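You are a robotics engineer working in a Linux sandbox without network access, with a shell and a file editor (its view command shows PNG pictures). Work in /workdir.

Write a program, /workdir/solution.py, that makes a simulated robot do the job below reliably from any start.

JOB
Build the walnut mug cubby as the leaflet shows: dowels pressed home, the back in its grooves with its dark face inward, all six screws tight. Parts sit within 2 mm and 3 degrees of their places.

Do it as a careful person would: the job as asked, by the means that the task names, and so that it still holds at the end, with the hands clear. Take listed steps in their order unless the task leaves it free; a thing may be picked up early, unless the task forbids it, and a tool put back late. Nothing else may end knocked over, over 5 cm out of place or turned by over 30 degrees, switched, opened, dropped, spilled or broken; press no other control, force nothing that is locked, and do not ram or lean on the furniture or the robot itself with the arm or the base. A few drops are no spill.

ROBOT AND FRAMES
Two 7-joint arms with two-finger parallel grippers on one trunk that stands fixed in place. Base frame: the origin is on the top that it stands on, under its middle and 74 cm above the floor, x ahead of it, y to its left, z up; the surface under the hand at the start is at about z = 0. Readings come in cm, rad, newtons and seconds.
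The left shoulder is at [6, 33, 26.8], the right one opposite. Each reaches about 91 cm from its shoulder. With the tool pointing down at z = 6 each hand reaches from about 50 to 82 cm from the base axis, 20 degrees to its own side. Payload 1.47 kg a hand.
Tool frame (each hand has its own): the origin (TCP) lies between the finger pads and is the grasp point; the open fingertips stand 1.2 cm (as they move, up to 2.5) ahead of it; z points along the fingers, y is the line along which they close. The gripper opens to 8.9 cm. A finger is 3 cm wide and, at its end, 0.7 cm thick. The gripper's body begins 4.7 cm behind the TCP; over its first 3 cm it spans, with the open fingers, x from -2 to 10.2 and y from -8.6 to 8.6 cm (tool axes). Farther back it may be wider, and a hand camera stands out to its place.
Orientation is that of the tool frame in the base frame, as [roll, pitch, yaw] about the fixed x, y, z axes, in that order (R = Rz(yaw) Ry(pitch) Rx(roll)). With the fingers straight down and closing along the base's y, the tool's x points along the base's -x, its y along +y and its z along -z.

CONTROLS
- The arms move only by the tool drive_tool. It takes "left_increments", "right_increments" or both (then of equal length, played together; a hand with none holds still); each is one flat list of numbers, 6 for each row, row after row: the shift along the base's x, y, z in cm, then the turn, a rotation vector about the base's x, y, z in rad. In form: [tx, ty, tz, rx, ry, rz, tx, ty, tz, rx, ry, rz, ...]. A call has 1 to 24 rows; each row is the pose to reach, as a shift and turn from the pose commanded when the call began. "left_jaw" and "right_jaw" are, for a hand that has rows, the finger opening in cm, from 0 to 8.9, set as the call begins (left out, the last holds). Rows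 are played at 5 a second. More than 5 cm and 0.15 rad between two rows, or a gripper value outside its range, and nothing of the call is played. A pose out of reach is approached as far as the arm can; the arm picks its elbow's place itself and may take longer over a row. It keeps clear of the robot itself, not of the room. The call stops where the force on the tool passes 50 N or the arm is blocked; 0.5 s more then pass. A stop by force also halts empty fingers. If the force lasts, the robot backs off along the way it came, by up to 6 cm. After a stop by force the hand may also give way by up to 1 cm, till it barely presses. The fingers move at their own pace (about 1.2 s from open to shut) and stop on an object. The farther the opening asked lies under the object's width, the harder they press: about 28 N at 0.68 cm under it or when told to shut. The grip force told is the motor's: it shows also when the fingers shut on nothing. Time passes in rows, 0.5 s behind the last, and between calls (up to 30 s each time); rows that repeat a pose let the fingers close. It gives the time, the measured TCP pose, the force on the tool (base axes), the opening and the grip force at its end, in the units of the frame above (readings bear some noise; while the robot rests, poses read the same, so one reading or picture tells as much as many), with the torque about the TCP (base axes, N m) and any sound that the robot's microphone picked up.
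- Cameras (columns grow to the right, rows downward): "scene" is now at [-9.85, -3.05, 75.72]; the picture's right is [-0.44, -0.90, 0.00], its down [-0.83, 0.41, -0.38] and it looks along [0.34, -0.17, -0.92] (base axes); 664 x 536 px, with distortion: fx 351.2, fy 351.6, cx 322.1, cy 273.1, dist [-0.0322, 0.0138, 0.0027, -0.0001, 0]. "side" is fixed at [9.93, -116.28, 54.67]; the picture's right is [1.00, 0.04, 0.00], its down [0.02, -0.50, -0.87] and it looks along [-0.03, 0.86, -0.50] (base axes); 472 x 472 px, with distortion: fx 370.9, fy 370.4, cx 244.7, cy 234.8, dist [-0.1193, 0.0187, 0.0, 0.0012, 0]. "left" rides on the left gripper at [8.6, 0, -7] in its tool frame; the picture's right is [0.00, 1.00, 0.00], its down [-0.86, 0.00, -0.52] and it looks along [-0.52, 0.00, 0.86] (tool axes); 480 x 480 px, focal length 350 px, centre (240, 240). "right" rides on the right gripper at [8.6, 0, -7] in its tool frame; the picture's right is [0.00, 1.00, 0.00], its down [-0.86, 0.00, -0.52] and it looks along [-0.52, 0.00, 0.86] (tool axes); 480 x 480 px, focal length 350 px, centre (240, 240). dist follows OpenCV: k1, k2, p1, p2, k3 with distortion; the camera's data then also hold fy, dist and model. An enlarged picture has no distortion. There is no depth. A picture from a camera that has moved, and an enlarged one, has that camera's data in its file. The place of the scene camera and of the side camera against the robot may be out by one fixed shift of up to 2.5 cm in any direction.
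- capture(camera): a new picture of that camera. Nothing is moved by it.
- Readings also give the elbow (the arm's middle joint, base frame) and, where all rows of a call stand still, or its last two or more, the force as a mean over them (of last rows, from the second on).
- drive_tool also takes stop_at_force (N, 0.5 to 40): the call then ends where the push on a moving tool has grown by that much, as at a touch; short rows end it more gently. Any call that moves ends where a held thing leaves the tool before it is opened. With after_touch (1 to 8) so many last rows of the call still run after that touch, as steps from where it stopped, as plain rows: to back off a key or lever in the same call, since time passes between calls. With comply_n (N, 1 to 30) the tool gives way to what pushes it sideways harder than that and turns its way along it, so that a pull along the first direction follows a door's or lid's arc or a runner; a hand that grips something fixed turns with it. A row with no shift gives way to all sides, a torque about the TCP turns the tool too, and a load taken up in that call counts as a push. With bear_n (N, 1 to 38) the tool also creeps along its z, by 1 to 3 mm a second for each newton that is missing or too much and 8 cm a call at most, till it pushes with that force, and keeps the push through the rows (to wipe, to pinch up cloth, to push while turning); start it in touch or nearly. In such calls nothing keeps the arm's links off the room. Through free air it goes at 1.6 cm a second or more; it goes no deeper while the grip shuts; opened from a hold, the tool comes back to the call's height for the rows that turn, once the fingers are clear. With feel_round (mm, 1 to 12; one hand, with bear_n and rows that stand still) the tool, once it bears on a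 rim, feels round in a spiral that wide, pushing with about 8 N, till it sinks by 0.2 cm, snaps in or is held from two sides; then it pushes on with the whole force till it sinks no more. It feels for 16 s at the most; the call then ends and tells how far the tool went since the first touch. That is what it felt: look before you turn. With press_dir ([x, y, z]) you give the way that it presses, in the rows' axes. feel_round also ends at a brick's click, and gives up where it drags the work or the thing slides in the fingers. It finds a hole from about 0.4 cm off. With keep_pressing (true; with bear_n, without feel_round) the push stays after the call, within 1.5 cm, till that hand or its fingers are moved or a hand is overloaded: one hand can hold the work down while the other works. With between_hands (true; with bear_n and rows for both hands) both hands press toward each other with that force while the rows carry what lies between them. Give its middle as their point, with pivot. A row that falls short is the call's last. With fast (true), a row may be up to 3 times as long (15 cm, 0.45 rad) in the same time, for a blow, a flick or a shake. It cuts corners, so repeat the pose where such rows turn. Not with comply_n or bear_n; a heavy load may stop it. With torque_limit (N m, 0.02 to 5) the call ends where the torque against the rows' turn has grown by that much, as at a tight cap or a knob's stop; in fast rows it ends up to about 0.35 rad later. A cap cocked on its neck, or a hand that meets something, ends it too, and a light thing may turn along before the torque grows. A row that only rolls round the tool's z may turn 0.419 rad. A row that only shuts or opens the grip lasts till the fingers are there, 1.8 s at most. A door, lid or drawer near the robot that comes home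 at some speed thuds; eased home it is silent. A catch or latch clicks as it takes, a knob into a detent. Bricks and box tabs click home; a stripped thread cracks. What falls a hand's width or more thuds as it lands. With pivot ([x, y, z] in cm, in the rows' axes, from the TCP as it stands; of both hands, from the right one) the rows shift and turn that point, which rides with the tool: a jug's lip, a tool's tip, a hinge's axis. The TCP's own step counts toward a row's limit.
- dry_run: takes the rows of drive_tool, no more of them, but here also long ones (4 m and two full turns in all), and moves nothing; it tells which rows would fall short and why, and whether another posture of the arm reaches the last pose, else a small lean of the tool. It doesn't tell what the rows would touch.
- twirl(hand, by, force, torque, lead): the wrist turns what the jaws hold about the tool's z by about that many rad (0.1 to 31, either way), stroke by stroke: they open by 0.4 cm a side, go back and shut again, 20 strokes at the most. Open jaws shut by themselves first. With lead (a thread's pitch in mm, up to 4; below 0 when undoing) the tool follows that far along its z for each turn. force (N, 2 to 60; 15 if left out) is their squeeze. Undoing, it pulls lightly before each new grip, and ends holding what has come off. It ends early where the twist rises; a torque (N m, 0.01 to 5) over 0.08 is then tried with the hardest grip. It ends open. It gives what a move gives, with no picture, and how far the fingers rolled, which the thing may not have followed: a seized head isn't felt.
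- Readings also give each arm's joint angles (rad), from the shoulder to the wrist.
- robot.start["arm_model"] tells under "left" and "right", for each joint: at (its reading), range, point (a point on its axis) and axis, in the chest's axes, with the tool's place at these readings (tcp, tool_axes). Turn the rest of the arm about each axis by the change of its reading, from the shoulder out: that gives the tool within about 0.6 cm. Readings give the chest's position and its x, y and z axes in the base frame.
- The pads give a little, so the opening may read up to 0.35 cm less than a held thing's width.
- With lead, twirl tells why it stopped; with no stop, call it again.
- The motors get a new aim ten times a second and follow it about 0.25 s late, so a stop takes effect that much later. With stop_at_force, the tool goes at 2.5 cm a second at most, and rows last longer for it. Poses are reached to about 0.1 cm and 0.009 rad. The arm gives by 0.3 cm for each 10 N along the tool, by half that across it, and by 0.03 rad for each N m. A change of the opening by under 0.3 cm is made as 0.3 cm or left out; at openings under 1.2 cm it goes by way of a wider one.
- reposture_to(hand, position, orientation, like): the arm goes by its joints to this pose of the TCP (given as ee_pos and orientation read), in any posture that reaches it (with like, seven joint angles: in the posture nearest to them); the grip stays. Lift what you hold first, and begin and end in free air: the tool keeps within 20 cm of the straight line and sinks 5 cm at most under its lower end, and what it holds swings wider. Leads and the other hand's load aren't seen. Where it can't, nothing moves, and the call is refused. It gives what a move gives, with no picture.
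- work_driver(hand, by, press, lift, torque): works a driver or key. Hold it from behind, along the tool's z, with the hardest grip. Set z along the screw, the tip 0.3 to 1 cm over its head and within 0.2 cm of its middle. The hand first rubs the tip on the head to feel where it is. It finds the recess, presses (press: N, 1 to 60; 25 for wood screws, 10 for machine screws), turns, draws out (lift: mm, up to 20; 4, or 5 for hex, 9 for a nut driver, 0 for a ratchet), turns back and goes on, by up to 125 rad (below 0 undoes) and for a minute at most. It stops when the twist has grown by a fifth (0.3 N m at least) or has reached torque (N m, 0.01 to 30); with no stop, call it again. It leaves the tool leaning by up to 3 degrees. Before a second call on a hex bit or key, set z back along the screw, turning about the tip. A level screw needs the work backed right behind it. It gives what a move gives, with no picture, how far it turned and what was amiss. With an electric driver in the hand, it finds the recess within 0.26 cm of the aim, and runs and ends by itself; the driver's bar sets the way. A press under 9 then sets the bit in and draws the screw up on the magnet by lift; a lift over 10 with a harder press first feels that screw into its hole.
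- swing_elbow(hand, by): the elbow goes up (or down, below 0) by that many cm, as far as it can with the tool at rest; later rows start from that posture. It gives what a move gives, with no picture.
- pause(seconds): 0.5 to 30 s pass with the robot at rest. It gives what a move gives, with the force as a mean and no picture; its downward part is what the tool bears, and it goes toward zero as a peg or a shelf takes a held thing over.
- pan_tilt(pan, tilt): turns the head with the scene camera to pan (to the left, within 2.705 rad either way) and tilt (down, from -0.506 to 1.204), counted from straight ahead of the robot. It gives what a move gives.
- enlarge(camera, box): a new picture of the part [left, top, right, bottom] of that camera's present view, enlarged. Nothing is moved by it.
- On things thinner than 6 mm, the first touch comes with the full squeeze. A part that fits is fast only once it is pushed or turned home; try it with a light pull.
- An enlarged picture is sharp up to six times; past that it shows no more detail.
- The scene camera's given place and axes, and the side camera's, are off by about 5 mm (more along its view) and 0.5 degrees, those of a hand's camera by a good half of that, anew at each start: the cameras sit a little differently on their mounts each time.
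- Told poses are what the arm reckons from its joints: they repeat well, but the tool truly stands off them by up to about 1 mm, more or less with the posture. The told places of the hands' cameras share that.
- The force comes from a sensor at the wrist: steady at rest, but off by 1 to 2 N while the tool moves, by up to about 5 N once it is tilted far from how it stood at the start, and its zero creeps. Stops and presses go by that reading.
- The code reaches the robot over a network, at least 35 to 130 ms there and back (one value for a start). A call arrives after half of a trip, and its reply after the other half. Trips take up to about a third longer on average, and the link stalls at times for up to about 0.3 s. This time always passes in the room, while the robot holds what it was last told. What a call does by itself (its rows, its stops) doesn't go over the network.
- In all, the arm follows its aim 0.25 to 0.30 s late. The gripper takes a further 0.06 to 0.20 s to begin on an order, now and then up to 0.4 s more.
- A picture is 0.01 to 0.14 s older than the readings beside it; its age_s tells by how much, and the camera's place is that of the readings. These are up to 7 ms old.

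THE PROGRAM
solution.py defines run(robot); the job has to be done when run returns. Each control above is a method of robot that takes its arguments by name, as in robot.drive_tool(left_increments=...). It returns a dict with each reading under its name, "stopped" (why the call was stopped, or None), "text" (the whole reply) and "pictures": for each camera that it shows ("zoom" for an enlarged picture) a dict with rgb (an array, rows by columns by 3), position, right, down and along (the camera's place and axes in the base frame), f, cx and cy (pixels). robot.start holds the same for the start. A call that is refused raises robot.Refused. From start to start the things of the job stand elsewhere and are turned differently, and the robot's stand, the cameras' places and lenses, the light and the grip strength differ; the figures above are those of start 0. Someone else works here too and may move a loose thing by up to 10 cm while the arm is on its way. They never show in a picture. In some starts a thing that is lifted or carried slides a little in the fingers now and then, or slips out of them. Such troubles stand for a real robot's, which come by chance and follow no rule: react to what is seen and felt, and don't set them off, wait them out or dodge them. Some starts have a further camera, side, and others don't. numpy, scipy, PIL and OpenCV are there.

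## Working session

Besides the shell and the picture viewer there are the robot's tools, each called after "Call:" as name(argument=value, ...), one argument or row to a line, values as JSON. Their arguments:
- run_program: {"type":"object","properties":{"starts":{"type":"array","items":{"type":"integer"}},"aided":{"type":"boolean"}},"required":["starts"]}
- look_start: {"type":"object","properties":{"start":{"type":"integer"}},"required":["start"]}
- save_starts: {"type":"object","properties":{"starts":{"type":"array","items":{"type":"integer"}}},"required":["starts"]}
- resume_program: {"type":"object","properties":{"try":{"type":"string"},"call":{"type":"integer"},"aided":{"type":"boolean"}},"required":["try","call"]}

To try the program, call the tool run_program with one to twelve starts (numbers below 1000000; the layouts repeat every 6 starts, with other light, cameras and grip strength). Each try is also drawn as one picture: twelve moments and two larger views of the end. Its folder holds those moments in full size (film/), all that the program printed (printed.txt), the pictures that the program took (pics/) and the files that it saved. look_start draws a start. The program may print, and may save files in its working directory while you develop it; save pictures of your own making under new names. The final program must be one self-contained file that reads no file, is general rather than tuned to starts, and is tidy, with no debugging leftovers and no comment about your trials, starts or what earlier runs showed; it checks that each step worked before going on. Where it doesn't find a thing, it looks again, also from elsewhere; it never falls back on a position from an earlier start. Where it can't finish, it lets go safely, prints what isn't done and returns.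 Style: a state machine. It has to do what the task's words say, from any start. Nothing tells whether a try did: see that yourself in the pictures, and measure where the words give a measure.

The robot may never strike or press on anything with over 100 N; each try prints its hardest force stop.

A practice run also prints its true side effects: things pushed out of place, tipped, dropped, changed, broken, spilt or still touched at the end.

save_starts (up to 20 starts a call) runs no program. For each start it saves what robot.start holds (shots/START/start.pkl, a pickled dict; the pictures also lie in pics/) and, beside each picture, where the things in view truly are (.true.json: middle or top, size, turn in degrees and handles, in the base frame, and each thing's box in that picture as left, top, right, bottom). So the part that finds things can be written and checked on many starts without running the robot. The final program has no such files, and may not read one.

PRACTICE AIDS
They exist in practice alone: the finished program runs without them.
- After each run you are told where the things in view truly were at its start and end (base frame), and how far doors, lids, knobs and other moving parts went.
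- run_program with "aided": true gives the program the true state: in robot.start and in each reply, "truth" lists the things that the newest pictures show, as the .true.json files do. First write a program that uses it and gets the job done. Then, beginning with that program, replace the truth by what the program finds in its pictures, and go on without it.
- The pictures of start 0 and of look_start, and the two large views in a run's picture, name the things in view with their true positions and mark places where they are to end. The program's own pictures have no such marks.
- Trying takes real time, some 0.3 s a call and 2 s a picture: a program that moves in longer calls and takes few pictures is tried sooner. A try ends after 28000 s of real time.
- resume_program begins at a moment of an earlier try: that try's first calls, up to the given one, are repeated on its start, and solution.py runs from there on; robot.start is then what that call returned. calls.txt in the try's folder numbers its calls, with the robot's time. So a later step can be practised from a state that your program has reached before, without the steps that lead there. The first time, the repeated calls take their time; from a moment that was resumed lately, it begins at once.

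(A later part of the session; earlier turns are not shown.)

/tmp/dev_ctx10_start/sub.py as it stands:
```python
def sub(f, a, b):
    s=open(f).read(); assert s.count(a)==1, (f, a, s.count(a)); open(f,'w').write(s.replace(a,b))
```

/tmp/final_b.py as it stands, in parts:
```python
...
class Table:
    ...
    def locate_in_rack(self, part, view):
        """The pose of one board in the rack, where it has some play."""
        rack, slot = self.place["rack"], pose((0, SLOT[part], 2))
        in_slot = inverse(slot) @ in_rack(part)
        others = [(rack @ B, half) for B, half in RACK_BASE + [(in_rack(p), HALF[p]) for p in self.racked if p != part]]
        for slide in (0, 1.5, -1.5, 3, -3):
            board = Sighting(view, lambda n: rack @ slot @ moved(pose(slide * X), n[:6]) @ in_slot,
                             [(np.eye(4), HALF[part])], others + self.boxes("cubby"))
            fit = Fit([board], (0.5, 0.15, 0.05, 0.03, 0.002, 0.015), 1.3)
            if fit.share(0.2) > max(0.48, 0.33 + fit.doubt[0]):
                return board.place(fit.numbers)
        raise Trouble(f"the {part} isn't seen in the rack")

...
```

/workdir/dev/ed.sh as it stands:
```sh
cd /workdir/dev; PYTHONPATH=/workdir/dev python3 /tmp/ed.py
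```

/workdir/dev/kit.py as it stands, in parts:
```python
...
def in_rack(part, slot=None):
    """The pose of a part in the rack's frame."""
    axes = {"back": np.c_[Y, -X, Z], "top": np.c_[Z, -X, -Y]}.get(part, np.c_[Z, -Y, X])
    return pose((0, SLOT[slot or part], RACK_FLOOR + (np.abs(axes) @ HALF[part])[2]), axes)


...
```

```bash
cd /workdir/dev; grep -n "in_rack(" *.py | grep -v "^t.py\|^old" | cut -c1-170; cat b_vision.py
```

```text
c_table.py:19:            return RACK_BASE + [(in_rack(part), HALF[part]) for part in self.racked]
c_table.py:168:    def locate_in_rack(self, part, view):
c_table.py:171:        in_slot = inverse(slot) @ in_rack(part)
c_table.py:172:        others = [(rack @ B, half) for B, half in RACK_BASE + [(in_rack(p), HALF[p]) for p in self.racked if p != part]]
d_job.py:247:        _, view = self.approach("rack", [in_rack(part) @ RACK_GRIP[part]], 12)
d_job.py:248:        grip = self.locate_in_rack(part, view) @ RACK_GRIP[part]
d_job.py:769:        elif over("rack", in_rack(self.part)[:3, 3]):
dry.py:77:Table.locate_in_rack=lambda s,part,view: s.place['rack']@in_rack(part)
kit.py:20:def in_rack(part, slot=None):

# ---------------------------------------------------------------- seeing

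class View:
    """A picture of a hand's camera, with the camera's pose and the tool's. Colours count from the table's."""

    def __init__(self, picture, camera_error, table_colour, opening):
        axes = nearest_rotation(np.c_[picture["right"], picture["down"], picture["along"]])
        self.picture, self.told = picture, pose(picture["position"], axes)
        self.T, self.tool = self.told @ camera_error, self.told @ inverse(MOUNT)
        self.f, self.centre = picture["f"], np.array([picture["cx"], picture["cy"]], float)
        self.rgb = cv2.GaussianBlur(np.asarray(picture["rgb"], np.float32), (0, 0), 0.8)
        self.size = np.array(self.rgb.shape[1::-1])
        colour = self.rgb / table_colour * np.mean(table_colour) + 12
        self.grey = colour.mean(2)
        self.red, self.yellow = np.moveaxis(np.log(colour[..., :2] / colour[..., 1:]), 2, 0)
        self.unwooden, self.unyellow = np.moveaxis(np.diff(colour) * (2.5, 1), 2, 0)
        reach = TIP - 1.3 * (opening / WIDE_OPEN) ** 2
        self.fingers = [(self.tool @ pose((0, s * (opening / 2 + 0.8), reach - 4)), (1.8, 0.95, 4.2)) for s in (-1, 1)]

    def pixels(self, in_camera):
        return self.centre + self.f * in_camera[..., :2] / np.maximum(in_camera[..., 2:], 0.1)

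    def project(self, points):
        return self.pixels(apply(inverse(self.T), points))

    def inside(self, pixels, border=3):
        return ((pixels > border) & (pixels < self.size - 1 - border)).all(-1)

    def at_height(self, pixels, z):
        rays = np.concatenate([(pixels - self.centre) / self.f, np.ones(np.shape(pixels)[:-1] + (1,))], -1)
        rays = rays @ self.T[:3, :3].T
        return self.T[:3, 3] + rays * ((z - self.T[2, 3]) / np.minimum(rays[..., 2], -1e-3))[..., None]

    def meets(self, points, boxes):
        """How far before each point, in cm, the line of sight through it first meets one of the boxes."""
        before = np.full(len(points), -np.inf)
        for T, half in boxes:
            eye = apply(inverse(T), self.T[:3, 3])
            ray = apply(inverse(T), points) - eye + 1e-9
            a, b = (np.negative(half) - eye) / ray, (np.array(half) - eye) / ray
            enter, leave = np.minimum(a, b).max(-1), np.maximum(a, b).min(-1)
            hit = (enter < leave) & (leave > 0)
            before = np.maximum(before, np.where(hit, (1 - enter) * np.linalg.norm(ray, axis=-1), -np.inf))
        return before

    def sees(self, points, boxes=()):
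        """Which points lie in the picture and are hidden neither by the fingers nor by these boxes."""
        return self.inside(self.project(points)) & (self.meets(points, [*self.fingers, *boxes]) < 0.25)


def table_colour(views):
    """The commonest colour in the middle of the table."""
    points = np.mgrid[0:60, -36:36, 0:1].reshape(3, -1).T.astype(float)
    colours = np.concatenate([view.rgb[tuple(view.project(points[view.sees(points)]).astype(int).T[::-1])]
                              for view in views])
    colours = np.log(colours + 1)
    middle = np.median(colours, 0)
    for spread in (0.3, 0.15, 0.08):
        off = colours - middle
        middle = colours[np.abs(off - 0.7 * off.mean(1, keepdims=True)).max(1) < spread].mean(0)
    return np.exp(middle)


def corners(T, half):
    return apply(T, np.mgrid[-1:2:2, -1:2:2, -1:2:2].reshape(3, -1).T * half)


def is_wood(view):
    return view.red > 0.1


def is_pale_wood(view):
    return (view.red > 0.08) & (view.yellow > 0.08) & (view.grey > 0.4 * np.percentile(view.grey, 70))


def is_yellow(view):
    return view.yellow > 0.65


def is_not_table(view):
    tint = np.hypot(cv2.blur(view.red, (5, 5)), cv2.blur(view.yellow, (5, 5)))
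    return ndimage.binary_closing(tint > 0.035, np.ones((3, 3)), 4, border_value=1)


# For each thing: its colour, the bounds of x and y, the turns and the spacing to try, and the least score to accept.
SEARCH = {"rack": (is_wood, (10, -90), (50, 90), range(-36, 37, 12), 5.0, 0.65),
          "cubby": (is_wood, (10, -70), (50, 70), (-30, 0, 30), 4.0, 0.7),
          "driver": (is_yellow, (0, -95), (60, 95), (0,), 2.5, 0.35),
          "block": (is_wood, (0, -95), (60, 95), range(-60, 91, 30), 2.5, 0.55),
          "stand": (is_pale_wood, (-3, -95), (50, 95), range(-60, 91, 30), 2.5, 0.6),
          "leaflet": (is_not_table, (38, -60), (72, 60), (-20, 0, 20), 6.0, 0.3)}


class Silhouettes:
    """Finds where on the table a thing stands by laying its shape over the patches of its colour."""

    SHRINK = 3

    def __init__(self, views, colour, solids, hiders=()):
        self.views, self.solids = views, [np.array(solid, float) for solid in solids]
        self.middle = np.concatenate(self.solids).mean(0)
        self.masks = [cv2.resize(colour(view).astype(np.float32), tuple(view.size // self.SHRINK),
                                 interpolation=cv2.INTER_AREA) for view in views]
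        self.clear = [1 - self.draw(view, [corners(*box) for box in (*view.fingers, *hiders)]) for view in views]

    def draw(self, view, solids):
        canvas = np.zeros(view.size[::-1] // self.SHRINK, np.uint8)
        for solid in solids:
            outline = cv2.convexHull(np.clip((view.project(solid) / self.SHRINK - 0.5) * 8, -3e4, 3e4).astype(np.int32))
            cv2.fillConvexPoly(canvas, outline, 1, shift=3)
        return canvas

    def score(self, place):
        """The share of the colour inside the shape, less its share in a band around it."""
        T, sums = flat(*place), np.zeros(4)
        solids = [apply(T, solid) for solid in self.solids]
        for view, mask, clear in zip(self.views, self.masks, self.clear):
            if view.inside(view.project(apply(T, self.middle)), -0.25 * view.size[0]):
                shape = self.draw(view, solids)
                band = (cv2.dilate(shape, np.ones((7, 7))) - shape) & clear
                shape &= clear
                sums += np.ravel([np.multiply((cv2.mean(mask, part)[0], 1), part.sum()) for part in (shape, band)])
        return sums[0] / (sums[1] + 15) - (sums[2] + 10) / (sums[3] + 20)

    def find(self, low, high, yaws, spacing):
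        """The best pose with x and y between these bounds, and its score."""
        grid = np.mgrid[low[0]:high[0]:spacing, low[1]:high[1]:spacing, 0:1].reshape(3, -1).T
        probes = grid + (0, 0, self.middle[2])
        hits, misses = np.zeros((2, len(grid)))
        for view, mask in zip(self.views, self.masks):
            seen = view.sees(probes)
            on = sample(cv2.dilate(mask, np.ones((3, 3))), view.project(probes) / self.SHRINK) > 0.5
            hits, misses = hits + (seen & on), misses + (seen & ~on)
        places = [(x, y, yaw) for x, y, _ in grid[hits > 2 * misses] for yaw in yaws]
        if not places:
            return None, 0.0
        best = [self.climb(np.array(place), spacing / 2) for place in sorted(places, key=self.score)[-3:]]
        score, place = max(best, key=lambda found: found[0])
        return flat(*place), score

    def climb(self, place, step):
        score, size = self.score(place), np.linalg.norm(np.ptp(np.concatenate(self.solids), axis=0)[:2]) / 2
        while step > 0.15:
            tries = place + step * np.mgrid[-1:2, -1:2, -1:2].reshape(3, -1).T * (1, 1, 1 / size)
            scores = [self.score(p) for p in tries]
            if max(scores) > score:
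                score, place = max(scores), tries[int(np.argmax(scores))]
            else:
                step /= 2
        return score, place


def sample(image, pixels):
    return ndimage.map_coordinates(image, [pixels[..., 1] - 0.5, pixels[..., 0] - 0.5], order=1, mode="nearest")


RING = 16


def box_outline(T, half, eye, rounding, spacing=0.4):
    """Rows (point, direction, way out) along the rounded edges of a box that bound it as seen from the eye."""
    facing, core = apply(inverse(T), eye), np.array(half) - rounding
    rows = [np.zeros((0, 3, 3))]
    for axis in range(3):
        a, b = (axis + 1) % 3, (axis + 2) % 3
        reach = max(core[axis] - 0.18, 0)
        for sa, sb in ((1, 1), (1, -1), (-1, 1), (-1, -1)):
            first, second = sa * facing[a] > core[a], sb * facing[b] > core[b]
            if first != second:
                edge = np.zeros((max(int(2 * reach / spacing) + 1, 8 * (reach > 0)), 3, 3))
                edge[:, 0, axis], edge[:, 1, axis] = np.linspace(-reach, reach, len(edge)), 1
                edge[:, 0, a], edge[:, 0, b] = sa * core[a], sb * core[b]
                out = unit(np.cross(edge[0, 1], edge[0, 0] - facing))
                edge[:, 2] = out * np.sign(sa * out[a] + sb * out[b])
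                edge[:, 0] += rounding * edge[:, 2]
                rows.append(edge)
    rows = np.concatenate(rows) @ T[:3, :3].T
    rows[:, 0] += T[:3, 3]
    return rows


def ring_outline(centres, radius):
    """The same for level circles."""
    angles = np.linspace(0, 2 * np.pi, RING, endpoint=False)
    out = np.c_[np.cos(angles), np.sin(angles), 0 * angles]
    rows = [np.stack([c + radius * out, np.cross(Z, out), out], 1) for c in np.reshape(centres, (-1, 3))]
    return np.concatenate([np.zeros((0, 3, 3)), *rows])


class Sighting:
    """The edges of one rigid thing in one view: the outline of its boxes, or else its round spots.

    `place` gives the thing's pose from the numbers that are sought. The image is lower inside the edges."""

    def __init__(self, view, place, boxes=(), hiders=(), rings=None, image=None, camera=None, rounding=BOARD_ROUNDING):
        self.view, self.place, self.boxes, self.hiders, self.rings = view, place, boxes, hiders, rings
        self.image = image if image is not None else view.unwooden if rings is None else view.grey
        self.camera = camera or (lambda numbers: view.T)
        self.rounding, self.wooden = rounding, rings is None and rounding == BOARD_ROUNDING

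    def in_camera(self, numbers, points):
        return apply(inverse(self.camera(numbers)) @ self.place(numbers), points)

    def visible(self, T):
        """The edge rows that are in sight; of an outline, those that have no other box right beside them."""
        view, solids = self.view, [*self.hiders, *((T @ B, half) for B, half in self.boxes)]
        if self.rings is not None:
            seen = view.sees(apply(T, self.rings[:, 0]), solids)
            return self.rings[np.repeat(seen.reshape(-1, RING).all(1), RING)]
        eye = apply(inverse(T), view.T[:3, 3])
        rows = np.concatenate([box_outline(B, half, eye, self.rounding) for B, half in self.boxes])
        free = [np.isinf(view.meets(apply(T, rows[:, 0] + (gap + 0.42 * self.rounding) * rows[:, 2]), solids))
                for gap in (0.03, 0.25)]
        return rows[view.sees(apply(T, rows[:, 0]), self.hiders) & free[0] & free[1]]

    def search(self, numbers, reach):
        """Looks for each edge point within `reach` cm across the edge."""
        view, rows = self.view, self.visible(self.place(numbers))
        reach = reach if self.rings is None else min(reach, 0.5)
        points = self.in_camera(numbers, rows[:, 0])
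        pixels = view.pixels(points)
        along, out = (view.pixels(self.in_camera(numbers, rows[:, 0] + 0.05 * rows[:, k])) - pixels for k in (1, 2))
        along /= np.linalg.norm(along, axis=1, keepdims=True) + 1e-9
        normal = along[:, ::-1] * (1, -1)
        normal *= np.sign((normal * out).sum(1))[:, None]
        scale = points[:, 2] / view.f
        span = int(np.clip(reach / np.median(scale), 2, 70)) + 2 if len(rows) else 2
        offsets = np.arange(-span, span + 1)
        grid = pixels[:, None] + offsets[:, None] * normal[:, None]
        profile = np.mean([sample(self.image, grid + s * along[:, None]) for s in (-1.5, 0, 1.5)], 0)
        rise = ndimage.gaussian_filter1d(profile, 0.8, axis=1, order=1, mode="nearest") * view.inside(grid, 1)
        peaks = (rise[:, 1:-1] >= rise[:, :-2]) & (rise[:, 1:-1] > rise[:, 2:])
        best = 1 + np.argmax(peaks * rise[:, 1:-1] * (1 - 0.4 * np.abs(offsets[1:-1]) / span), 1)
        before, top, after = (rise[np.arange(len(rows)), best + k] for k in (-1, 0, 1))
        found = (top > 2) & (top >= np.maximum(before, after)) & (top > before + after - top)
        offset = offsets[best] + 0.5 * (before - after) / np.minimum(before - 2 * top + after, -1e-9)
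        if self.rings is not None and len(rows):
            swell = np.median((offset * scale).reshape(-1, 2, RING // 2).mean(1), 1)
            offset -= np.repeat(np.clip(swell, -0.08, 0.08), RING) / scale
        self.expected, self.points = len(rows), rows[found, 0]
        self.normal, self.scale = normal[found], scale[found]
        self.target = (pixels + offset[:, None] * normal)[found]
        inner, outer = (sample(view.red, self.target + k * self.normal) for k in (-2, 0.5))
        shaded = (outer > 0.5 * inner) & self.wooden  # more wood lies beyond: a narrow face in the shade
        self.trust = np.where(shaded & (shaded.sum() < 0.6 * len(shaded)), 0.15, 1)

    def misfit(self, numbers):
        """How far, in cm, each edge point that was found lies from the model; the last number is the blur's share."""
        pixels = self.view.pixels(self.in_camera(numbers, self.points))
        blur = numbers[-1] * (self.rings is None)
        return (((pixels - self.target) * self.normal).sum(1) - blur) * self.scale

    def support(self, numbers, tolerance=0.05):
        close = np.abs(self.misfit(numbers)) < np.maximum(tolerance, 0.8 * self.scale)
        return close.sum() / max(self.expected, 1)


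class Fit:
    """The numbers that lay the models of some sightings best onto their pictures."""

    def __init__(self, sightings, spread, reach):
        spread = np.r_[spread, 0.3]
        numbers = np.zeros(len(spread))
        for reach in [*np.geomspace(reach, 0.15, int(np.log(reach / 0.15) / 0.5) + 2), 0.15]:
            for sighting in sightings:
                sighting.search(numbers, reach)
            for _ in range(4):
                misfit = self.misfit(sightings, numbers)
                noise = np.maximum(reach / 5, 0.5 * np.concatenate([s.scale for s in sightings]))
                trust = np.concatenate([s.trust for s in sightings])
                weight = 0.5 * trust / (noise * (1 + (misfit / noise) ** 2) ** 0.7)
                J = np.stack([self.misfit(sightings, numbers + 1e-3 * d) - misfit for d in np.diag(spread)], 1) * 1e3
                J *= weight[:, None]
                information = J.T @ J + np.eye(len(spread))
                numbers = numbers - spread * np.linalg.solve(information, J.T @ (weight * misfit) + numbers / spread)
        self.sightings, self.solution, self.numbers = sightings, numbers, numbers[:-1]
        self.doubt = (np.sqrt(np.diag(np.linalg.inv(information))) * spread)[:-1]
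        self.supports = [s.support(numbers) for s in sightings]
        self.support = np.average(self.supports, weights=[s.expected + 1e-9 for s in sightings])

    def share(self, tolerance):
        """The share of the edge points in sight that lie within this distance of the model."""
        for sighting in self.sightings:
            sighting.search(self.solution, 2 * tolerance)
        close = sum(s.support(self.solution, tolerance) * s.expected for s in self.sightings)
        return close / max(sum(s.expected for s in self.sightings), 20)

    @staticmethod
    def misfit(sightings, numbers):
        return np.concatenate([s.misfit(numbers) for s in sightings])


def mark_slide(view, bit):
    """How far the driver has slid along itself from this pose in the tool, by the cross on its upper end; or None."""
    grid = np.mgrid[-0.7:0.71:0.04, -0.7:0.71:0.04, 0:1].reshape(3, -1).T - DRIVER_LENGTH * Z
    near, far = np.sort(np.abs(grid[:, :2]), 1).T
    cross, slides, matches = (near < 0.11) & (far < 0.5), np.arange(-1.5, 3, 0.01), []
    for slide in slides:
        pixels = view.project(apply(view.tool @ bit, grid + slide * Z))
        inside = view.inside(pixels, 1)
        matches.append(inside.mean() > 0.7 and np.corrcoef(cross[inside], sample(view.unyellow, pixels[inside]))[0, 1])
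    log("mark", slides[np.argmax(matches)], max(matches))
    return slides[np.argmax(matches)] if max(matches) > 0.6 else None


def driver_pose(whole, close, bit, shift, tilt):
    """The bit's pose in the tool's frame, by the driver's cross in one view and its yellow body in another; or None.

    The driver may have shifted and tilted by about so much; how wide its rounded body looks depends on the light."""
    def placed(start, n):
        return turned(shifted(start, n[:3]), (*n[3:5], 0), TILT_POINT)

    for guess, lean in [(guess, lean) for guess in (0, -1, 1.2) for lean in (0, 0.08, -0.08)]:
        found = placed(bit, (0, 0, guess, 0, lean))
        for _ in range(3):
            slide = mark_slide(whole, found)
            start = found @ pose((slide or 0) * Z)
            body = Sighting(close, lambda n: close.tool @ placed(start, n) @ np.diag((1, 1 + n[5], 1, 1)),
                            [DRIVER_BODY], image=close.unyellow, rounding=DRIVER_ROUNDING)
            fit = Fit([body], (shift, shift, 0.3 if slide is None else 0.001, tilt / 2, tilt, 0.02), 0.6)
            found = placed(start, fit.numbers)
            log("body", guess, lean, fit.numbers, fit.support, body.expected)
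        if fit.share(0.08) > 0.85:
            return found
    return None


def hanging_screw(view, bit):
    """How far beside the bit's pose a screw is seen to hang, by its head's rim and its bluish shank; or None."""
    def seen(image, points):
        return sample(image, view.project(apply(view.tool @ bit, points)))

    grid = np.mgrid[-0.6:0.6:0.025, -0.4:0.4:0.025, 0:1].reshape(3, -1).T
    rim = np.array([(-np.cos(a), side * np.sin(a), 0) for a in rad(range(35, 126, 10)) for side in (-1, 1)])
    line, sides = np.outer(np.linspace(1, 2.8, 12), Z), np.outer(np.resize((-1, 1), 12), Y)
    colours, edges = np.log(view.rgb + 12).transpose(2, 0, 1), []
    for points, out in ((HEAD_RADIUS * rim - RECESS * Z, rim), (line + SHANK_RADIUS * sides, sides)):
        inner, outer, beyond = (np.array([seen(colour, grid[:, None] + points + by * out) for colour in colours])
                                for by in (-0.04, 0.04, 0.12))
        step, calm = (np.linalg.norm(outer - other, axis=0) for other in (inner, beyond))
        edges.append((step / (step + calm + 0.1)).mean(1))
    score = np.mean(edges, 0)
    best = np.argmax(score)
    weight = np.maximum(score - score[best] + 0.03, 0) * (np.linalg.norm(grid - grid[best], axis=1) < 0.2)
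    offset = np.average(grid, 0, weight)
    across = np.array([seen(view.yellow, line + offset + y * Y) for y in (-0.35, -0.1, 0, 0.1, 0.35)])
    blue = np.percentile(across[[0, 4]].mean(0) - across[1:4].mean(0), 25)
    log("hanging", offset, edges[0][best], edges[1][best], blue)
    return offset if min(edges[0][best], edges[1][best]) > 0.44 and blue > 0.035 else None


def spot_offset(view, point, radius, image):
    """How far from a point a round spot is seen, which is lower in the image than what is around it; or None."""
    rim = Sighting(view, lambda n: pose((*n[:2], 0)), rings=ring_outline(point, radius), image=image)
    fit = Fit([rim], (0.2, 0.2), 0.5)
    log("spot", fit.numbers, fit.support, rim.expected)
    return np.r_[fit.numbers, 0] if fit.support > 0.6 else None


def screw_head(view, point):
    return spot_offset(view, point, HEAD_RADIUS, 100 * view.red)


def head_height(view, hole):
    """How far over the mouth of a hole a screw's head is seen; or None."""
    offsets = {height: screw_head(view, hole + height * Z) for height in np.arange(10) * 0.3}
    seen = [height for height, off in offsets.items() if off is not None]
    return min(seen, key=lambda height: np.linalg.norm(offsets[height]), default=None)
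```

```bash
cd /workdir/dev; cat > /tmp/ed.py <<'EOF'
from sub import sub
sub('kit.py', 'def in_rack(part, slot=None):', 'def in_rack(part):')
sub('kit.py', 'SLOT[slot or part]', 'SLOT[part]')
EOF
./ed.sh; python3 strip.py /workdir/solution.py -v; cp /workdir/solution.py old/final_b.py; grep -n "log(\|pickle\|open(\|truth" /workdir/solution.py; md5sum /workdir/solution.py
```

```text
2076 lines; 0 over 120
694:        self.red, self.yellow = np.moveaxis(np.log(colour[..., :2] / colour[..., 1:]), 2, 0)
735:    colours = np.log(colours + 1)
943:        for reach in [*np.geomspace(reach, 0.15, int(np.log(reach / 0.15) / 0.5) + 2), 0.15]:
1013:    colours, edges = np.log(view.rgb + 12).transpose(2, 0, 1), []
20b67a3acd21e8f4a53481969f5686c5  /workdir/solution.py
```

Call:
run_program(
  starts=[127,128,129,130,131,132,133,134,135,136,137,138],
)

```text
start 127: the program ran to its end; ended at 2332 s after 1182 calls; force stops 0; side effects: none; picture: runs/082_start127/film.png
truly, at the start (base frame, cm): cubby bottom middle [22.3, 27.4, 0.8], turned -90.0 degrees; cubby side middle [26.8, 73.3, 8.3], turned 5.0 degrees; cubby side middle [27.8, 62.3, 8.3], turned 5.0 degrees; cubby divider middle [27.3, 67.8, 7.7], turned 5.0 degrees; cubby back middle [28.3, 57.1, 10.5], turned 5.0 degrees; cubby top middle [26.2, 79.2, 8.3], turned 5.0 degrees; wooden dowel middle [9.1, 2.0, 3.0], turned -95.0 degrees; wooden dowel middle [8.8, -1.0, 3.0], turned -95.0 degrees; wood screw middle [8.6, -4.0, 2.3], turned -95.0 degrees; wood screw middle [8.4, -7.0, 2.3], turned -95.0 degrees; wooden dowel middle [8.1, -9.9, 3.0], turned -95.0 degrees; wooden dowel middle [7.8, -12.9, 3.0], turned -95.0 degrees; wood screw middle [11.9, -1.2, 2.3], turned -95.0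 degrees; wooden dowel middle [11.6, -4.2, 3.0], turned -95.0 degrees; wooden dowel middle [11.3, -7.2, 3.0], turned -95.0 degrees; wood screw middle [11.1, -10.2, 2.3], turned -95.0 degrees
truly, at the end (base frame, cm): cubby bottom middle [27.7, 23.7, 0.8], turned -89.0 degrees; cubby side middle [27.5, 39.9, 10.8], turned 86.0 degrees; cubby side middle [27.9, 7.5, 10.8], turned -96.0 degrees; cubby divider middle [27.0, 23.7, 10.8], turned -117.0 degrees; cubby back middle [34.2, 23.7, 10.7], turned -89.0 degrees; cubby top middle [27.7, 23.6, 20.7], turned -89.0 degrees; wooden dowel middle [22.7, 39.8, 2.0], turned -57.0 degrees; wooden dowel middle [31.0, 39.9, 2.0], turned -89.0 degrees; wood screw middle [22.6, 39.8, 19.7], turned -56.0 degrees; wood screw middle [23.1, 7.4, 19.7], turned 146.0 degrees; wooden dowel middle [22.9, 23.6, 2.0], turned -28.0 degrees; wooden dowel middle [31.2, 23.7, 2.0], turned -118.0 degrees; wood screw middle [31.4, 7.5, 19.7], turned -89.0 degrees; wooden dowel middle [23.1, 7.4, 2.0], turned -30.0 degrees; wooden dowel middle [31.4, 7.5, 2.0], turned -62.0 degrees; wood screw middle [31.0, 39.9, 19.7], turned -68.0 degrees
The cubby is built.

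start 128: the program ran to its end; ended at 2466 s after 1336 calls; force stops 0; side effects: none; picture: runs/082_start128/film.png
truly, at the start (base frame, cm): cubby bottom middle [24.1, 23.8, 0.8], turned -78.0 degrees; cubby side middle [19.7, 73.4, 8.3], turned 7.0 degrees; cubby side middle [21.0, 62.5, 8.3], turned 7.0 degrees; cubby divider middle [20.3, 67.9, 7.7], turned 7.0 degrees; cubby back middle [21.6, 57.3, 10.5], turned 7.0 degrees; cubby top middle [19.0, 79.4, 8.3], turned 7.0 degrees; wooden dowel middle [4.7, -10.1, 3.0], turned -53.0 degrees; wooden dowel middle [6.5, -12.5, 3.0], turned -53.0 degrees; wooden dowel middle [11.9, -19.7, 3.0], turned -53.0 degrees; wooden dowel middle [13.7, -22.1, 3.0], turned -53.0 degrees; wooden dowel middle [10.7, -13.1, 3.0], turned -53.0 degrees; wooden dowel middle [12.5, -15.5, 3.0], turned -53.0 degrees; cross screwdriver middle [31.0, -10.9, 10.1], turned -90.0 degrees; electric cross screwdriver middle [30.9, -19.3, 15.9], turned -90.0 degrees; way bar (green end pushed in: it drives in; red: o middle [30.4, -19.3, 10.8], slid to 0.5 (shut -0.5, open 0.5); leaflet middle [51.7, 23.5, 13.3], turned -81.0 degrees
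truly, at the end (base frame, cm): cubby bottom middle [28.1, 24.6, 0.8], turned -84.0 degrees; cubby side middle [26.4, 40.7, 10.8], turned 100.0 degrees; cubby side middle [29.8, 8.5, 10.8], turned -91.0 degrees; cubby divider middle [27.4, 24.5, 10.8], turned -179.0 degrees; cubby back middle [34.6, 25.2, 10.7], turned -84.0 degrees; cubby top middle [28.1, 24.6, 20.7], turned -84.0 degrees; wooden dowel middle [21.6, 40.2, 2.0], turned 37.0 degrees; wooden dowel middle [29.9, 41.1, 2.0], turned 36.0 degrees; wooden dowel middle [23.3, 24.1, 2.0], turned -115.0 degrees; wooden dowel middle [31.6, 24.9, 2.0], turned -115.0 degrees; wooden dowel middle [25.0, 8.0, 2.0], turned -56.0 degrees; wooden dowel middle [33.3, 8.8, 2.0], turned -61.0 degrees; leaflet middle [51.7, 23.5, 13.3], turned -81.0 degrees
truly, parts that move: way bar (green end pushed in: it drives in; red: o slides from -5 (shut) to 5 (open) mm: 5 at the start, 5 to 5 on the way, 5 at the end; electric cross screwdriver shaft turns from 0 (shut) to 360 (open) degrees: -0 at the start, -24540.3 to 1.3 on the way, -24540.3 at the end
The cubby is built.

start 129: the program ran to its end; ended at 2174 s after 1181 calls; force stops 0; side effects: none; picture: runs/082_start129/film.png
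truly, at the start (base frame, cm): cubby bottom middle [21.6, 31.3, 0.8], turned -94.0 degrees; cubby side middle [27.6, 71.5, 8.3], turned 9.0 degrees; cubby side middle [29.3, 60.6, 8.3], turned 9.0 degrees; cubby divider middle [28.5, 66.0, 7.7], turned 9.0 degrees; cubby back middle [30.2, 55.4, 10.5], turned 9.0 degrees; cubby top middle [26.7, 77.4, 8.3], turned 9.0 degrees; cross screwdriver middle [31.0, -5.9, 10.1], turned -90.0 degrees; electric cross screwdriver middle [30.9, -14.3, 15.9], turned -90.0 degrees; way bar (green end pushed in: it drives in; red: o middle [30.4, -14.3, 10.8], slid to 0.5 (shut -0.5, open 0.5); leaflet middle [48.5, 24.2, 13.3], turned -81.0 degrees; tool block middle [31.0, -10.0, 3.5], turned -90.0 degrees; board holder middle [28.4, 66.5, 2.0], turned -81.0 degrees
truly, at the end (base frame, cm): cubby bottom middle [26.0, 24.8, 0.8], turned -86.0 degrees; cubby side middle [24.9, 40.9, 10.8], turned 96.0 degrees; cubby side middle [27.0, 8.6, 10.8], turned -89.0 degrees; cubby divider middle [25.3, 24.7, 10.8], turned -71.0 degrees; cubby back middle [32.5, 25.1, 10.7], turned -86.0 degrees; cubby top middle [26.0, 24.8, 20.7], turned -86.0 degrees; leaflet middle [48.5, 24.2, 13.3], turned -81.0 degrees
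truly, parts that move: way bar (green end pushed in: it drives in; red: o slides from -5 (shut) to 5 (open) mm: 5 at the start, 5 to 5 on the way, 5 at the end; electric cross screwdriver shaft turns from 0 (shut) to 360 (open) degrees: -0.3 at the start, -23805.9 to -0.3 on the way, -23805.9 at the end
The cubby is built.

start 130: the program ran to its end; ended at 2283 s after 1204 calls; force stops 0; side effects: none; picture: runs/082_start130/film.png
truly, at the start (base frame, cm): cubby bottom middle [23.8, 29.5, 0.8], turned -89.0 degrees; cubby side middle [21.8, 70.6, 8.3], turned 8.0 degrees; cubby side middle [23.3, 59.7, 8.3], turned 8.0 degrees; cubby divider middle [22.5, 65.1, 7.7], turned 8.0 degrees; cubby back middle [24.0, 54.4, 10.5], turned 8.0 degrees; cubby top middle [21.0, 76.5, 8.3], turned 8.0 degrees; wooden dowel middle [11.6, 1.7, 3.0], turned -104.0 degrees; wooden dowel middle [10.8, -1.3, 3.0], turned -104.0 degrees; wooden dowel middle [8.6, -10.0, 3.0], turned -104.0 degrees; wooden dowel middle [7.8, -12.9, 3.0], turned -104.0 degrees; wooden dowel middle [13.0, -4.9, 3.0], turned -104.0 degrees; wooden dowel middle [12.2, -7.8, 3.0], turned -104.0 degrees; wood screw middle [10.8, -13.6, 2.3], turned -104.0 degrees; cross screwdriver middle [31.0, -5.9, 10.1], turned -90.0 degrees; electric cross screwdriver middle [30.9, -14.3, 15.9], turned -90.0 degrees; way bar (green end pushed in: it drives in; red: o middle [30.4, -14.3, 10.8], slid to 0.5 (shut -0.5, open 0.5)
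truly, at the end (base frame, cm): cubby bottom middle [27.9, 24.0, 0.8], turned -89.0 degrees; cubby side middle [27.5, 40.2, 10.8], turned -1.0 degrees; cubby side middle [28.2, 7.8, 10.8], turned -101.0 degrees; cubby divider middle [27.2, 24.0, 10.8], turned -144.0 degrees; cubby back middle [34.4, 24.1, 10.7], turned -89.0 degrees; cubby top middle [27.8, 24.0, 20.7], turned -89.0 degrees
truly, parts that move: way bar (green end pushed in: it drives in; red: o slides from -5 (shut) to 5 (open) mm: 5 at the start, 5 to 5 on the way, 5 at the end; electric cross screwdriver shaft turns from 0 (shut) to 360 (open) degrees: -0 at the start, -24698.8 to -0 on the way, -24698.8 at the end
The cubby is built.

start 131: the program ran to its end; ended at 2250 s after 1196 calls; force stops 1, the hardest at 50 N; side effects: none; picture: runs/082_start131/film.png
truly, at the start (base frame, cm): cubby bottom middle [21.4, 25.7, 0.8], turned -96.0 degrees; cubby side middle [24.2, 73.5, 8.3], turned 17.0 degrees; cubby side middle [27.4, 63.0, 8.3], turned 17.0 degrees; cubby divider middle [25.8, 68.2, 7.7], turned 17.0 degrees; cubby back middle [28.9, 57.9, 10.5], turned 17.0 degrees; cubby top middle [22.5, 79.3, 8.3], turned 17.0 degrees; wooden dowel middle [11.6, -2.9, 3.0], turned -82.0 degrees; wooden dowel middle [12.0, -5.9, 3.0], turned -82.0 degrees; wooden dowel middle [13.3, -14.8, 3.0], turned -82.0 degrees; wooden dowel middle [13.8, -17.8, 3.0], turned -82.0 degrees; wooden dowel middle [15.4, -8.4, 3.0], turned -82.0 degrees; wooden dowel middle [15.9, -11.4, 3.0], turned -82.0 degrees; cross screwdriver middle [31.0, -5.9, 10.1], turned -90.0 degrees; electric cross screwdriver middle [30.9, -14.3, 15.9], turned -90.0 degrees; board holder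 middle [25.6, 68.7, 2.0], turned -73.0 degrees; way bar (green end pushed in: it drives in; red: o middle [30.4, -14.3, 10.8], slid to 0.5 (shut -0.5, open 0.5)
truly, at the end (base frame, cm): cubby bottom middle [27.5, 24.0, 0.8], turned -88.0 degrees; cubby side middle [27.0, 40.2, 10.8], turned 97.0 degrees; cubby side middle [27.9, 7.8, 10.8], turned -93.0 degrees; cubby divider middle [26.8, 23.9, 10.8], turned -106.0 degrees; cubby back middle [34.0, 24.1, 10.7], turned -88.0 degrees; cubby top middle [27.5, 24.0, 20.7], turned -88.0 degrees; wooden dowel middle [22.2, 40.0, 2.0], turned 38.0 degrees; wooden dowel middle [30.5, 40.3, 2.0], turned 1.0 degrees; wooden dowel middle [22.7, 23.8, 2.0], turned -29.0 degrees; wooden dowel middle [31.0, 24.1, 2.0], turned 60.0 degrees; wooden dowel middle [23.1, 7.6, 2.0], turned -27.0 degrees; wooden dowel middle [31.4, 7.9, 2.0], turned -62.0 degrees
truly, parts that move: way bar (green end pushed in: it drives in; red: o slides from -5 (shut) to 5 (open) mm: 5 at the start, 5 to 5 on the way, 5 at the end; electric cross screwdriver shaft turns from 0 (shut) to 360 (open) degrees: -1082.8 at the start, -23732.6 to -1082.8 on the way, -23732.4 at the end
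The cubby is built.

start 132: the program ran to its end; ended at 2390 s after 1212 calls; force stops 0; side effects: none; picture: runs/082_start132/film.png
truly, at the start (base frame, cm): cubby bottom middle [20.5, -34.8, 0.8], turned -89.0 degrees; cubby side middle [26.2, 17.7, 8.3], turned 8.0 degrees; cubby side middle [27.8, 6.8, 8.3], turned 8.0 degrees; cubby divider middle [27.0, 12.2, 7.7], turned 8.0 degrees; cubby back middle [28.6, 1.6, 10.5], turned 8.0 degrees; cubby top middle [25.4, 23.6, 8.3], turned 8.0 degrees; wooden dowel middle [8.0, -61.6, 3.0], turned -119.0 degrees; wooden dowel middle [6.5, -64.2, 3.0], turned -119.0 degrees; wood screw middle [5.1, -66.9, 2.3], turned -119.0 degrees; wood screw middle [3.6, -69.5, 2.3], turned -119.0 degrees; wooden dowel middle [2.1, -72.1, 3.0], turned -119.0 degrees; wooden dowel middle [0.6, -74.7, 3.0], turned -119.0 degrees; wood screw middle [10.6, -63.1, 2.3], turned -119.0 degrees; wood screw middle [9.2, -65.7, 2.3], turned -119.0 degrees; wooden dowel middle [7.7, -68.3, 3.0], turned -119.0 degrees; wooden dowel middle [6.2, -70.9, 3.0], turned -119.0 degrees
truly, at the end (base frame, cm): cubby bottom middle [26.0, -23.0, 0.8], turned -93.0 degrees; cubby side middle [26.8, -6.8, 10.8], turned 79.0 degrees; cubby side middle [25.2, -39.2, 10.8], turned -92.0 degrees; cubby divider middle [25.4, -23.0, 10.8], turned -49.0 degrees; cubby back middle [32.6, -23.3, 10.7], turned -93.0 degrees; cubby top middle [26.0, -23.0, 20.7], turned -93.0 degrees; wooden dowel middle [22.0, -6.6, 2.0], turned -33.0 degrees; wooden dowel middle [30.3, -7.0, 2.0], turned 24.0 degrees; wood screw middle [20.4, -39.0, 19.8], turned -127.0 degrees; wood screw middle [30.2, -7.0, 19.7], turned -51.0 degrees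; wooden dowel middle [21.2, -22.8, 2.0], turned 24.0 degrees; wooden dowel middle [29.5, -23.2, 2.0], turned 56.0 degrees; wood screw middle [28.7, -39.4, 19.7], turned 95.0 degrees; wood screw middle [22.0, -6.6, 19.8], turned -8.0 degrees; wooden dowel middle [20.5, -39.0, 2.0], turned -36.0 degrees; wooden dowel middle [28.7, -39.4, 2.0], turned -5.0 degrees
The cubby is built.

start 133: the program ran to its end; ended at 2129 s after 1143 calls; force stops 0; side effects: none; picture: runs/082_start133/film.png
truly, at the start (base frame, cm): cubby bottom middle [22.3, 27.4, 0.8], turned -90.0 degrees; cubby side middle [26.8, 73.3, 8.3], turned 5.0 degrees; cubby side middle [27.8, 62.3, 8.3], turned 5.0 degrees; cubby divider middle [27.3, 67.8, 7.7], turned 5.0 degrees; cubby back middle [28.3, 57.1, 10.5], turned 5.0 degrees; cubby top middle [26.2, 79.2, 8.3], turned 5.0 degrees; wooden dowel middle [7.8, -12.9, 3.0], turned -95.0 degrees; cross screwdriver middle [31.0, -5.9, 10.1], turned -90.0 degrees; electric cross screwdriver middle [30.9, -14.3, 15.9], turned -90.0 degrees; way bar (green end pushed in: it drives in; red: o middle [30.4, -14.3, 10.8], slid to 0.5 (shut -0.5, open 0.5); tool block middle [31.0, -10.0, 3.5], turned -90.0 degrees; leaflet middle [58.1, 22.5, 13.3], turned -99.0 degrees; board holder middle [27.3, 68.3, 2.0], turned -85.0 degrees
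truly, at the end (base frame, cm): cubby bottom middle [28.0, 24.1, 0.8], turned -88.0 degrees; cubby side middle [27.5, 40.3, 10.8], turned 58.0 degrees; cubby side middle [28.4, 7.9, 10.8], turned -98.0 degrees; cubby divider middle [27.3, 24.1, 10.8], turned -114.0 degrees; cubby back middle [34.5, 24.3, 10.7], turned -88.0 degrees; cubby top middle [27.9, 24.1, 20.7], turned -88.0 degrees
truly, parts that move: way bar (green end pushed in: it drives in; red: o slides from -5 (shut) to 5 (open) mm: 5 at the start, 5 to 5 on the way, 5 at the end; electric cross screwdriver shaft turns from 0 (shut) to 360 (open) degrees: 0.6 at the start, -24577.9 to 0.6 on the way, -24577.9 at the end
The cubby is built.

start 134: the program ran to its end; ended at 1782 s after 994 calls; force stops 0; side effects: none; picture: runs/082_start134/film.png
truly, at the start (base frame, cm): cubby bottom middle [24.1, 23.8, 0.8], turned -78.0 degrees; cubby side middle [19.7, 73.4, 8.3], turned 7.0 degrees; cubby side middle [21.0, 62.5, 8.3], turned 7.0 degrees; cubby divider middle [20.3, 67.9, 7.7], turned 7.0 degrees; cubby back middle [21.6, 57.3, 10.5], turned 7.0 degrees; cubby top middle [19.0, 79.4, 8.3], turned 7.0 degrees; wooden dowel middle [4.7, -10.1, 3.0], turned -53.0 degrees; wooden dowel middle [6.5, -12.5, 3.0], turned -53.0 degrees; wooden dowel middle [11.9, -19.7, 3.0], turned -53.0 degrees; wooden dowel middle [13.7, -22.1, 3.0], turned -53.0 degrees; wooden dowel middle [10.7, -13.1, 3.0], turned -53.0 degrees; wooden dowel middle [12.5, -15.5, 3.0], turned -53.0 degrees; cross screwdriver middle [31.0, -10.9, 10.1], turned -90.0 degrees; electric cross screwdriver middle [30.9, -19.3, 15.9], turned -90.0 degrees; leaflet middle [51.7, 23.5, 13.3],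 turned -81.0 degrees; way bar (green end pushed in: it drives in; red: o middle [30.4, -19.3, 10.8], slid to 0.5 (shut -0.5, open 0.5)
truly, at the end (base frame, cm): cubby bottom middle [28.6, 24.2, 0.8], turned -83.0 degrees; cubby side middle [26.7, 40.3, 10.8], turned 105.0 degrees; cubby side middle [30.4, 8.1, 10.8], turned 6.0 degrees; cubby divider middle [27.9, 24.1, 10.8], turned -50.0 degrees; cubby back middle [35.1, 24.9, 10.7], turned -83.0 degrees; cubby top middle [28.5, 24.2, 20.7], turned -84.0 degrees; wood screw middle [22.0, 39.7, 19.7], turned 62.0 degrees; leaflet middle [51.7, 23.5, 13.3], turned -81.0 degrees
truly, parts that move: way bar (green end pushed in: it drives in; red: o slides from -5 (shut) to 5 (open) mm: 5 at the start, 5 to 5 on the way, 5 at the end; electric cross screwdriver shaft turns from 0 (shut) to 360 (open) degrees: -1086.1 at the start, -4362.5 to -1086.1 on the way, -4362.5 at the end
return_driver: the left hand can't reach its place
return_driver: the left hand can't reach its place
return_driver: the left hand can't reach its place
return_driver: the left hand can't reach its place
return_driver: the left hand can't reach its place
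return_driver: the left hand can't reach its place
While letting go: the left hand can't reach its place
Not done: 0 dowels and 5 screws; boards not in place: none.

start 135: the program ran to its end; ended at 2187 s after 1185 calls; force stops 0; side effects: none; picture: runs/082_start135/film.png
truly, at the start (base frame, cm): cubby bottom middle [21.6, 31.3, 0.8], turned -94.0 degrees; cubby side middle [27.6, 71.5, 8.3], turned 9.0 degrees; cubby side middle [29.3, 60.6, 8.3], turned 9.0 degrees; cubby divider middle [28.5, 66.0, 7.7], turned 9.0 degrees; cubby back middle [30.2, 55.4, 10.5], turned 9.0 degrees; cubby top middle [26.7, 77.4, 8.3], turned 9.0 degrees; wooden dowel middle [9.0, 3.8, 3.0], turned -67.0 degrees; wooden dowel middle [12.5, -4.5, 3.0], turned -67.0 degrees; wooden dowel middle [13.7, -7.3, 3.0], turned -67.0 degrees; wooden dowel middle [12.9, 2.2, 3.0], turned -67.0 degrees; wooden dowel middle [14.1, -0.6, 3.0], turned -67.0 degrees; cross screwdriver middle [31.0, -5.9, 10.1], turned -90.0 degrees; electric cross screwdriver middle [30.9, -14.3, 15.9], turned -90.0 degrees; way bar (green end pushed in: it drives in; red: o middle [30.4, -14.3, 10.8], slid to 0.5 (shut -0.5, open 0.5); leaflet middle [48.5, 24.2, 13.3], turned -81.0 degrees; tool block middle [31.0, -10.0, 3.5], turned -90.0 degrees
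truly, at the end (base frame, cm): cubby bottom middle [25.5, 25.8, 0.8], turned -85.0 degrees; cubby side middle [24.2, 41.9, 10.8], turned 95.0 degrees; cubby side middle [26.8, 9.6, 10.8], turned -89.0 degrees; cubby divider middle [24.9, 25.7, 10.8], turned 166.0 degrees; cubby back middle [32.0, 26.3, 10.7], turned -85.0 degrees; cubby top middle [25.5, 25.8, 20.7], turned -85.0 degrees; leaflet middle [48.5, 24.2, 13.3], turned -81.0 degrees
truly, parts that move: way bar (green end pushed in: it drives in; red: o slides from -5 (shut) to 5 (open) mm: 5 at the start, 5 to 5 on the way, 5 at the end; electric cross screwdriver shaft turns from 0 (shut) to 360 (open) degrees: -0 at the start, -25114 to -0 on the way, -25114 at the end
The cubby is built.

start 136: the program ran to its end; ended at 2354 s after 1215 calls; force stops 2, the hardest at 50 N; side effects: none; picture: runs/082_start136/film.png
truly, at the start (base frame, cm): cubby bottom middle [23.8, 29.5, 0.8], turned -89.0 degrees; cubby side middle [21.8, 70.6, 8.3], turned 8.0 degrees; cubby side middle [23.3, 59.7, 8.3], turned 8.0 degrees; cubby divider middle [22.5, 65.1, 7.7], turned 8.0 degrees; cubby back middle [24.0, 54.4, 10.5], turned 8.0 degrees; cubby top middle [21.0, 76.5, 8.3], turned 8.0 degrees; wooden dowel middle [10.8, -1.3, 3.0], turned -104.0 degrees; wooden dowel middle [8.6, -10.0, 3.0], turned -104.0 degrees; wooden dowel middle [7.8, -12.9, 3.0], turned -104.0 degrees; cross screwdriver middle [31.0, -5.9, 10.1], turned -90.0 degrees; electric cross screwdriver middle [30.9, -14.3, 15.9], turned -90.0 degrees; way bar (green end pushed in: it drives in; red: o middle [30.4, -14.3, 10.8], slid to 0.5 (shut -0.5, open 0.5); tool block middle [31.0, -10.0, 3.5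], turned -90.0 degrees; electric cross screwdriver shaft middle [31.0, -14.3, 5.5], turned to -0.0 degrees (shut 0.0, open 360.0); leaflet middle [57.6, 38.8, 13.3], turned -92.0 degrees; board holder middle [22.5, 65.6, 2.0], turned -82.0 degrees
truly, at the end (base frame, cm): cubby bottom middle [28.2, 23.7, 0.8], turned -88.0 degrees; cubby side middle [27.7, 39.9, 10.8], turned -84.0 degrees; cubby side middle [28.7, 7.5, 10.8], turned 121.0 degrees; cubby divider middle [27.6, 23.7, 10.8], turned 177.0 degrees; cubby back middle [34.8, 23.9, 10.7], turned -88.0 degrees; cubby top middle [28.2, 23.7, 20.7], turned -88.0 degrees; wooden dowel middle [31.2, 40.0, 2.0], turned -97.0 degrees; wooden dowel middle [23.4, 23.5, 2.0], turned -29.0 degrees; wooden dowel middle [31.7, 23.8, 2.0], turned -121.0 degrees
truly, parts that move: way bar (green end pushed in: it drives in; red: o slides from -5 (shut) to 5 (open) mm: 5 at the start, 5 to 5 on the way, 5 at the end; electric cross screwdriver shaft turns from 0 (shut) to 360 (open) degrees: -0 at the start, -26456.1 to -0 on the way, -26456.1 at the end
lift_board: what the left hand held has slipped out
The cubby is built.

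start 137: the program ran to its end; ended at 2177 s after 1127 calls; force stops 0; side effects: none; picture: runs/082_start137/film.png
truly, at the start (base frame, cm): cubby bottom middle [21.4, 25.7, 0.8], turned -96.0 degrees; cubby side middle [24.2, 73.5, 8.3], turned 17.0 degrees; cubby side middle [27.3, 63.0, 8.3], turned 17.0 degrees; cubby divider middle [25.8, 68.2, 7.7], turned 17.0 degrees; cubby back middle [28.9, 57.9, 10.5], turned 17.0 degrees; cubby top middle [22.5, 79.3, 8.3], turned 17.0 degrees; wooden dowel middle [11.6, -2.9, 3.0], turned -82.0 degrees; wooden dowel middle [12.0, -5.9, 3.0], turned -82.0 degrees; wooden dowel middle [13.3, -14.8, 3.0], turned -82.0 degrees; wooden dowel middle [13.8, -17.8, 3.0], turned -82.0 degrees; wooden dowel middle [15.4, -8.4, 3.0], turned -82.0 degrees; wooden dowel middle [15.9, -11.4, 3.0], turned -82.0 degrees; cross screwdriver middle [31.0, -5.9, 10.1], turned -90.0 degrees; electric cross screwdriver middle [30.9, -14.3, 15.9], turned -90.0 degrees; way bar (green end pushed in: it drives in; red: o middle [30.4, -14.3, 10.8], slid to 0.5 (shut -0.5, open 0.5); leaflet middle [54.7, 22.4, 13.3], turned -106.0 degrees
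truly, at the end (base frame, cm): cubby bottom middle [28.0, 23.6, 0.8], turned -85.0 degrees; cubby side middle [26.5, 39.7, 10.8], turned 97.0 degrees; cubby side middle [29.4, 7.4, 10.8], turned -87.0 degrees; cubby divider middle [27.3, 23.5, 10.8], turned -112.0 degrees; cubby back middle [34.5, 24.2, 10.7], turned -85.0 degrees; cubby top middle [28.0, 23.6, 20.7], turned -85.0 degrees
truly, parts that move: way bar (green end pushed in: it drives in; red: o slides from -5 (shut) to 5 (open) mm: 5 at the start, 5 to 5 on the way, 5 at the end; electric cross screwdriver shaft turns from 0 (shut) to 360 (open) degrees: -1121 at the start, -26047.6 to -1121 on the way, -26047.6 at the end
The cubby is built.

start 138: the program ran to its end; ended at 2407 s after 1256 calls; force stops 0; side effects: none; picture: runs/082_start138/film.png
truly, at the start (base frame, cm): cubby bottom middle [20.5, -34.8, 0.8], turned -89.0 degrees; cubby side middle [26.2, 17.7, 8.3], turned 8.0 degrees; cubby side middle [27.8, 6.8, 8.3], turned 8.0 degrees; cubby divider middle [27.0, 12.2, 7.7], turned 8.0 degrees; cubby back middle [28.6, 1.6, 10.5], turned 8.0 degrees; cubby top middle [25.4, 23.6, 8.3], turned 8.0 degrees; wooden dowel middle [8.0, -61.6, 3.0], turned -119.0 degrees; wooden dowel middle [6.5, -64.2, 3.0], turned -119.0 degrees; wooden dowel middle [2.1, -72.1, 3.0], turned -119.0 degrees; wooden dowel middle [0.6, -74.7, 3.0], turned -119.0 degrees; wooden dowel middle [7.7, -68.3, 3.0], turned -119.0 degrees; wooden dowel middle [6.2, -70.9, 3.0], turned -119.0 degrees; leaflet middle [50.6, -36.3, 13.3], turned -83.0 degrees; cross screwdriver middle [31.0, -65.9, 10.1], turned -90.0 degrees; electric cross screwdriver middle [30.9, -74.3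, 15.9], turned -90.0 degrees; board holder middle [27.0, 12.7, 2.0], turned -82.0 degrees
truly, at the end (base frame, cm): cubby bottom middle [27.2, -23.0, 0.8], turned -93.0 degrees; cubby side middle [28.2, -6.8, 10.8], turned 94.0 degrees; cubby side middle [26.2, -39.2, 10.8], turned -98.0 degrees; cubby divider middle [26.6, -23.0, 10.8], turned 108.0 degrees; cubby back middle [33.7, -23.4, 10.7], turned -93.0 degrees; cubby top middle [27.2, -23.0, 20.7], turned -93.0 degrees; wooden dowel middle [23.4, -6.5, 2.1], turned -26.0 degrees; wooden dowel middle [31.7, -7.0, 2.0], turned 28.0 degrees; wood screw middle [22.4, -22.7, 19.7], turned 94.0 degrees; wooden dowel middle [22.4, -22.7, 2.0], turned 32.0 degrees; wooden dowel middle [30.7, -23.2, 2.0], turned 60.0 degrees; wood screw middle [29.7, -39.4, 19.7], turned 65.0 degrees; wood screw middle [21.4, -38.9, 19.7], turned -71.0 degrees; wooden dowel middle [21.4, -38.9, 2.0], turned -31.0 degrees; wooden dowel middle [29.7, -39.4, 2.0], turned -1.0 degrees; wood screw middle [30.7, -23.2, 19.7], turned 87.0 degrees
truly, parts that move: way bar (green end pushed in: it drives in; red: o slides from -5 (shut) to 5 (open) mm: 5 at the start, 5 to 5 on the way, 5 at the end; electric cross screwdriver shaft turns from 0 (shut) to 360 (open) degrees: -0 at the start, -25090.7 to -0 on the way, -25090.5 at the end
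lift_board: what the right hand held has slipped out
The cubby is built.
```

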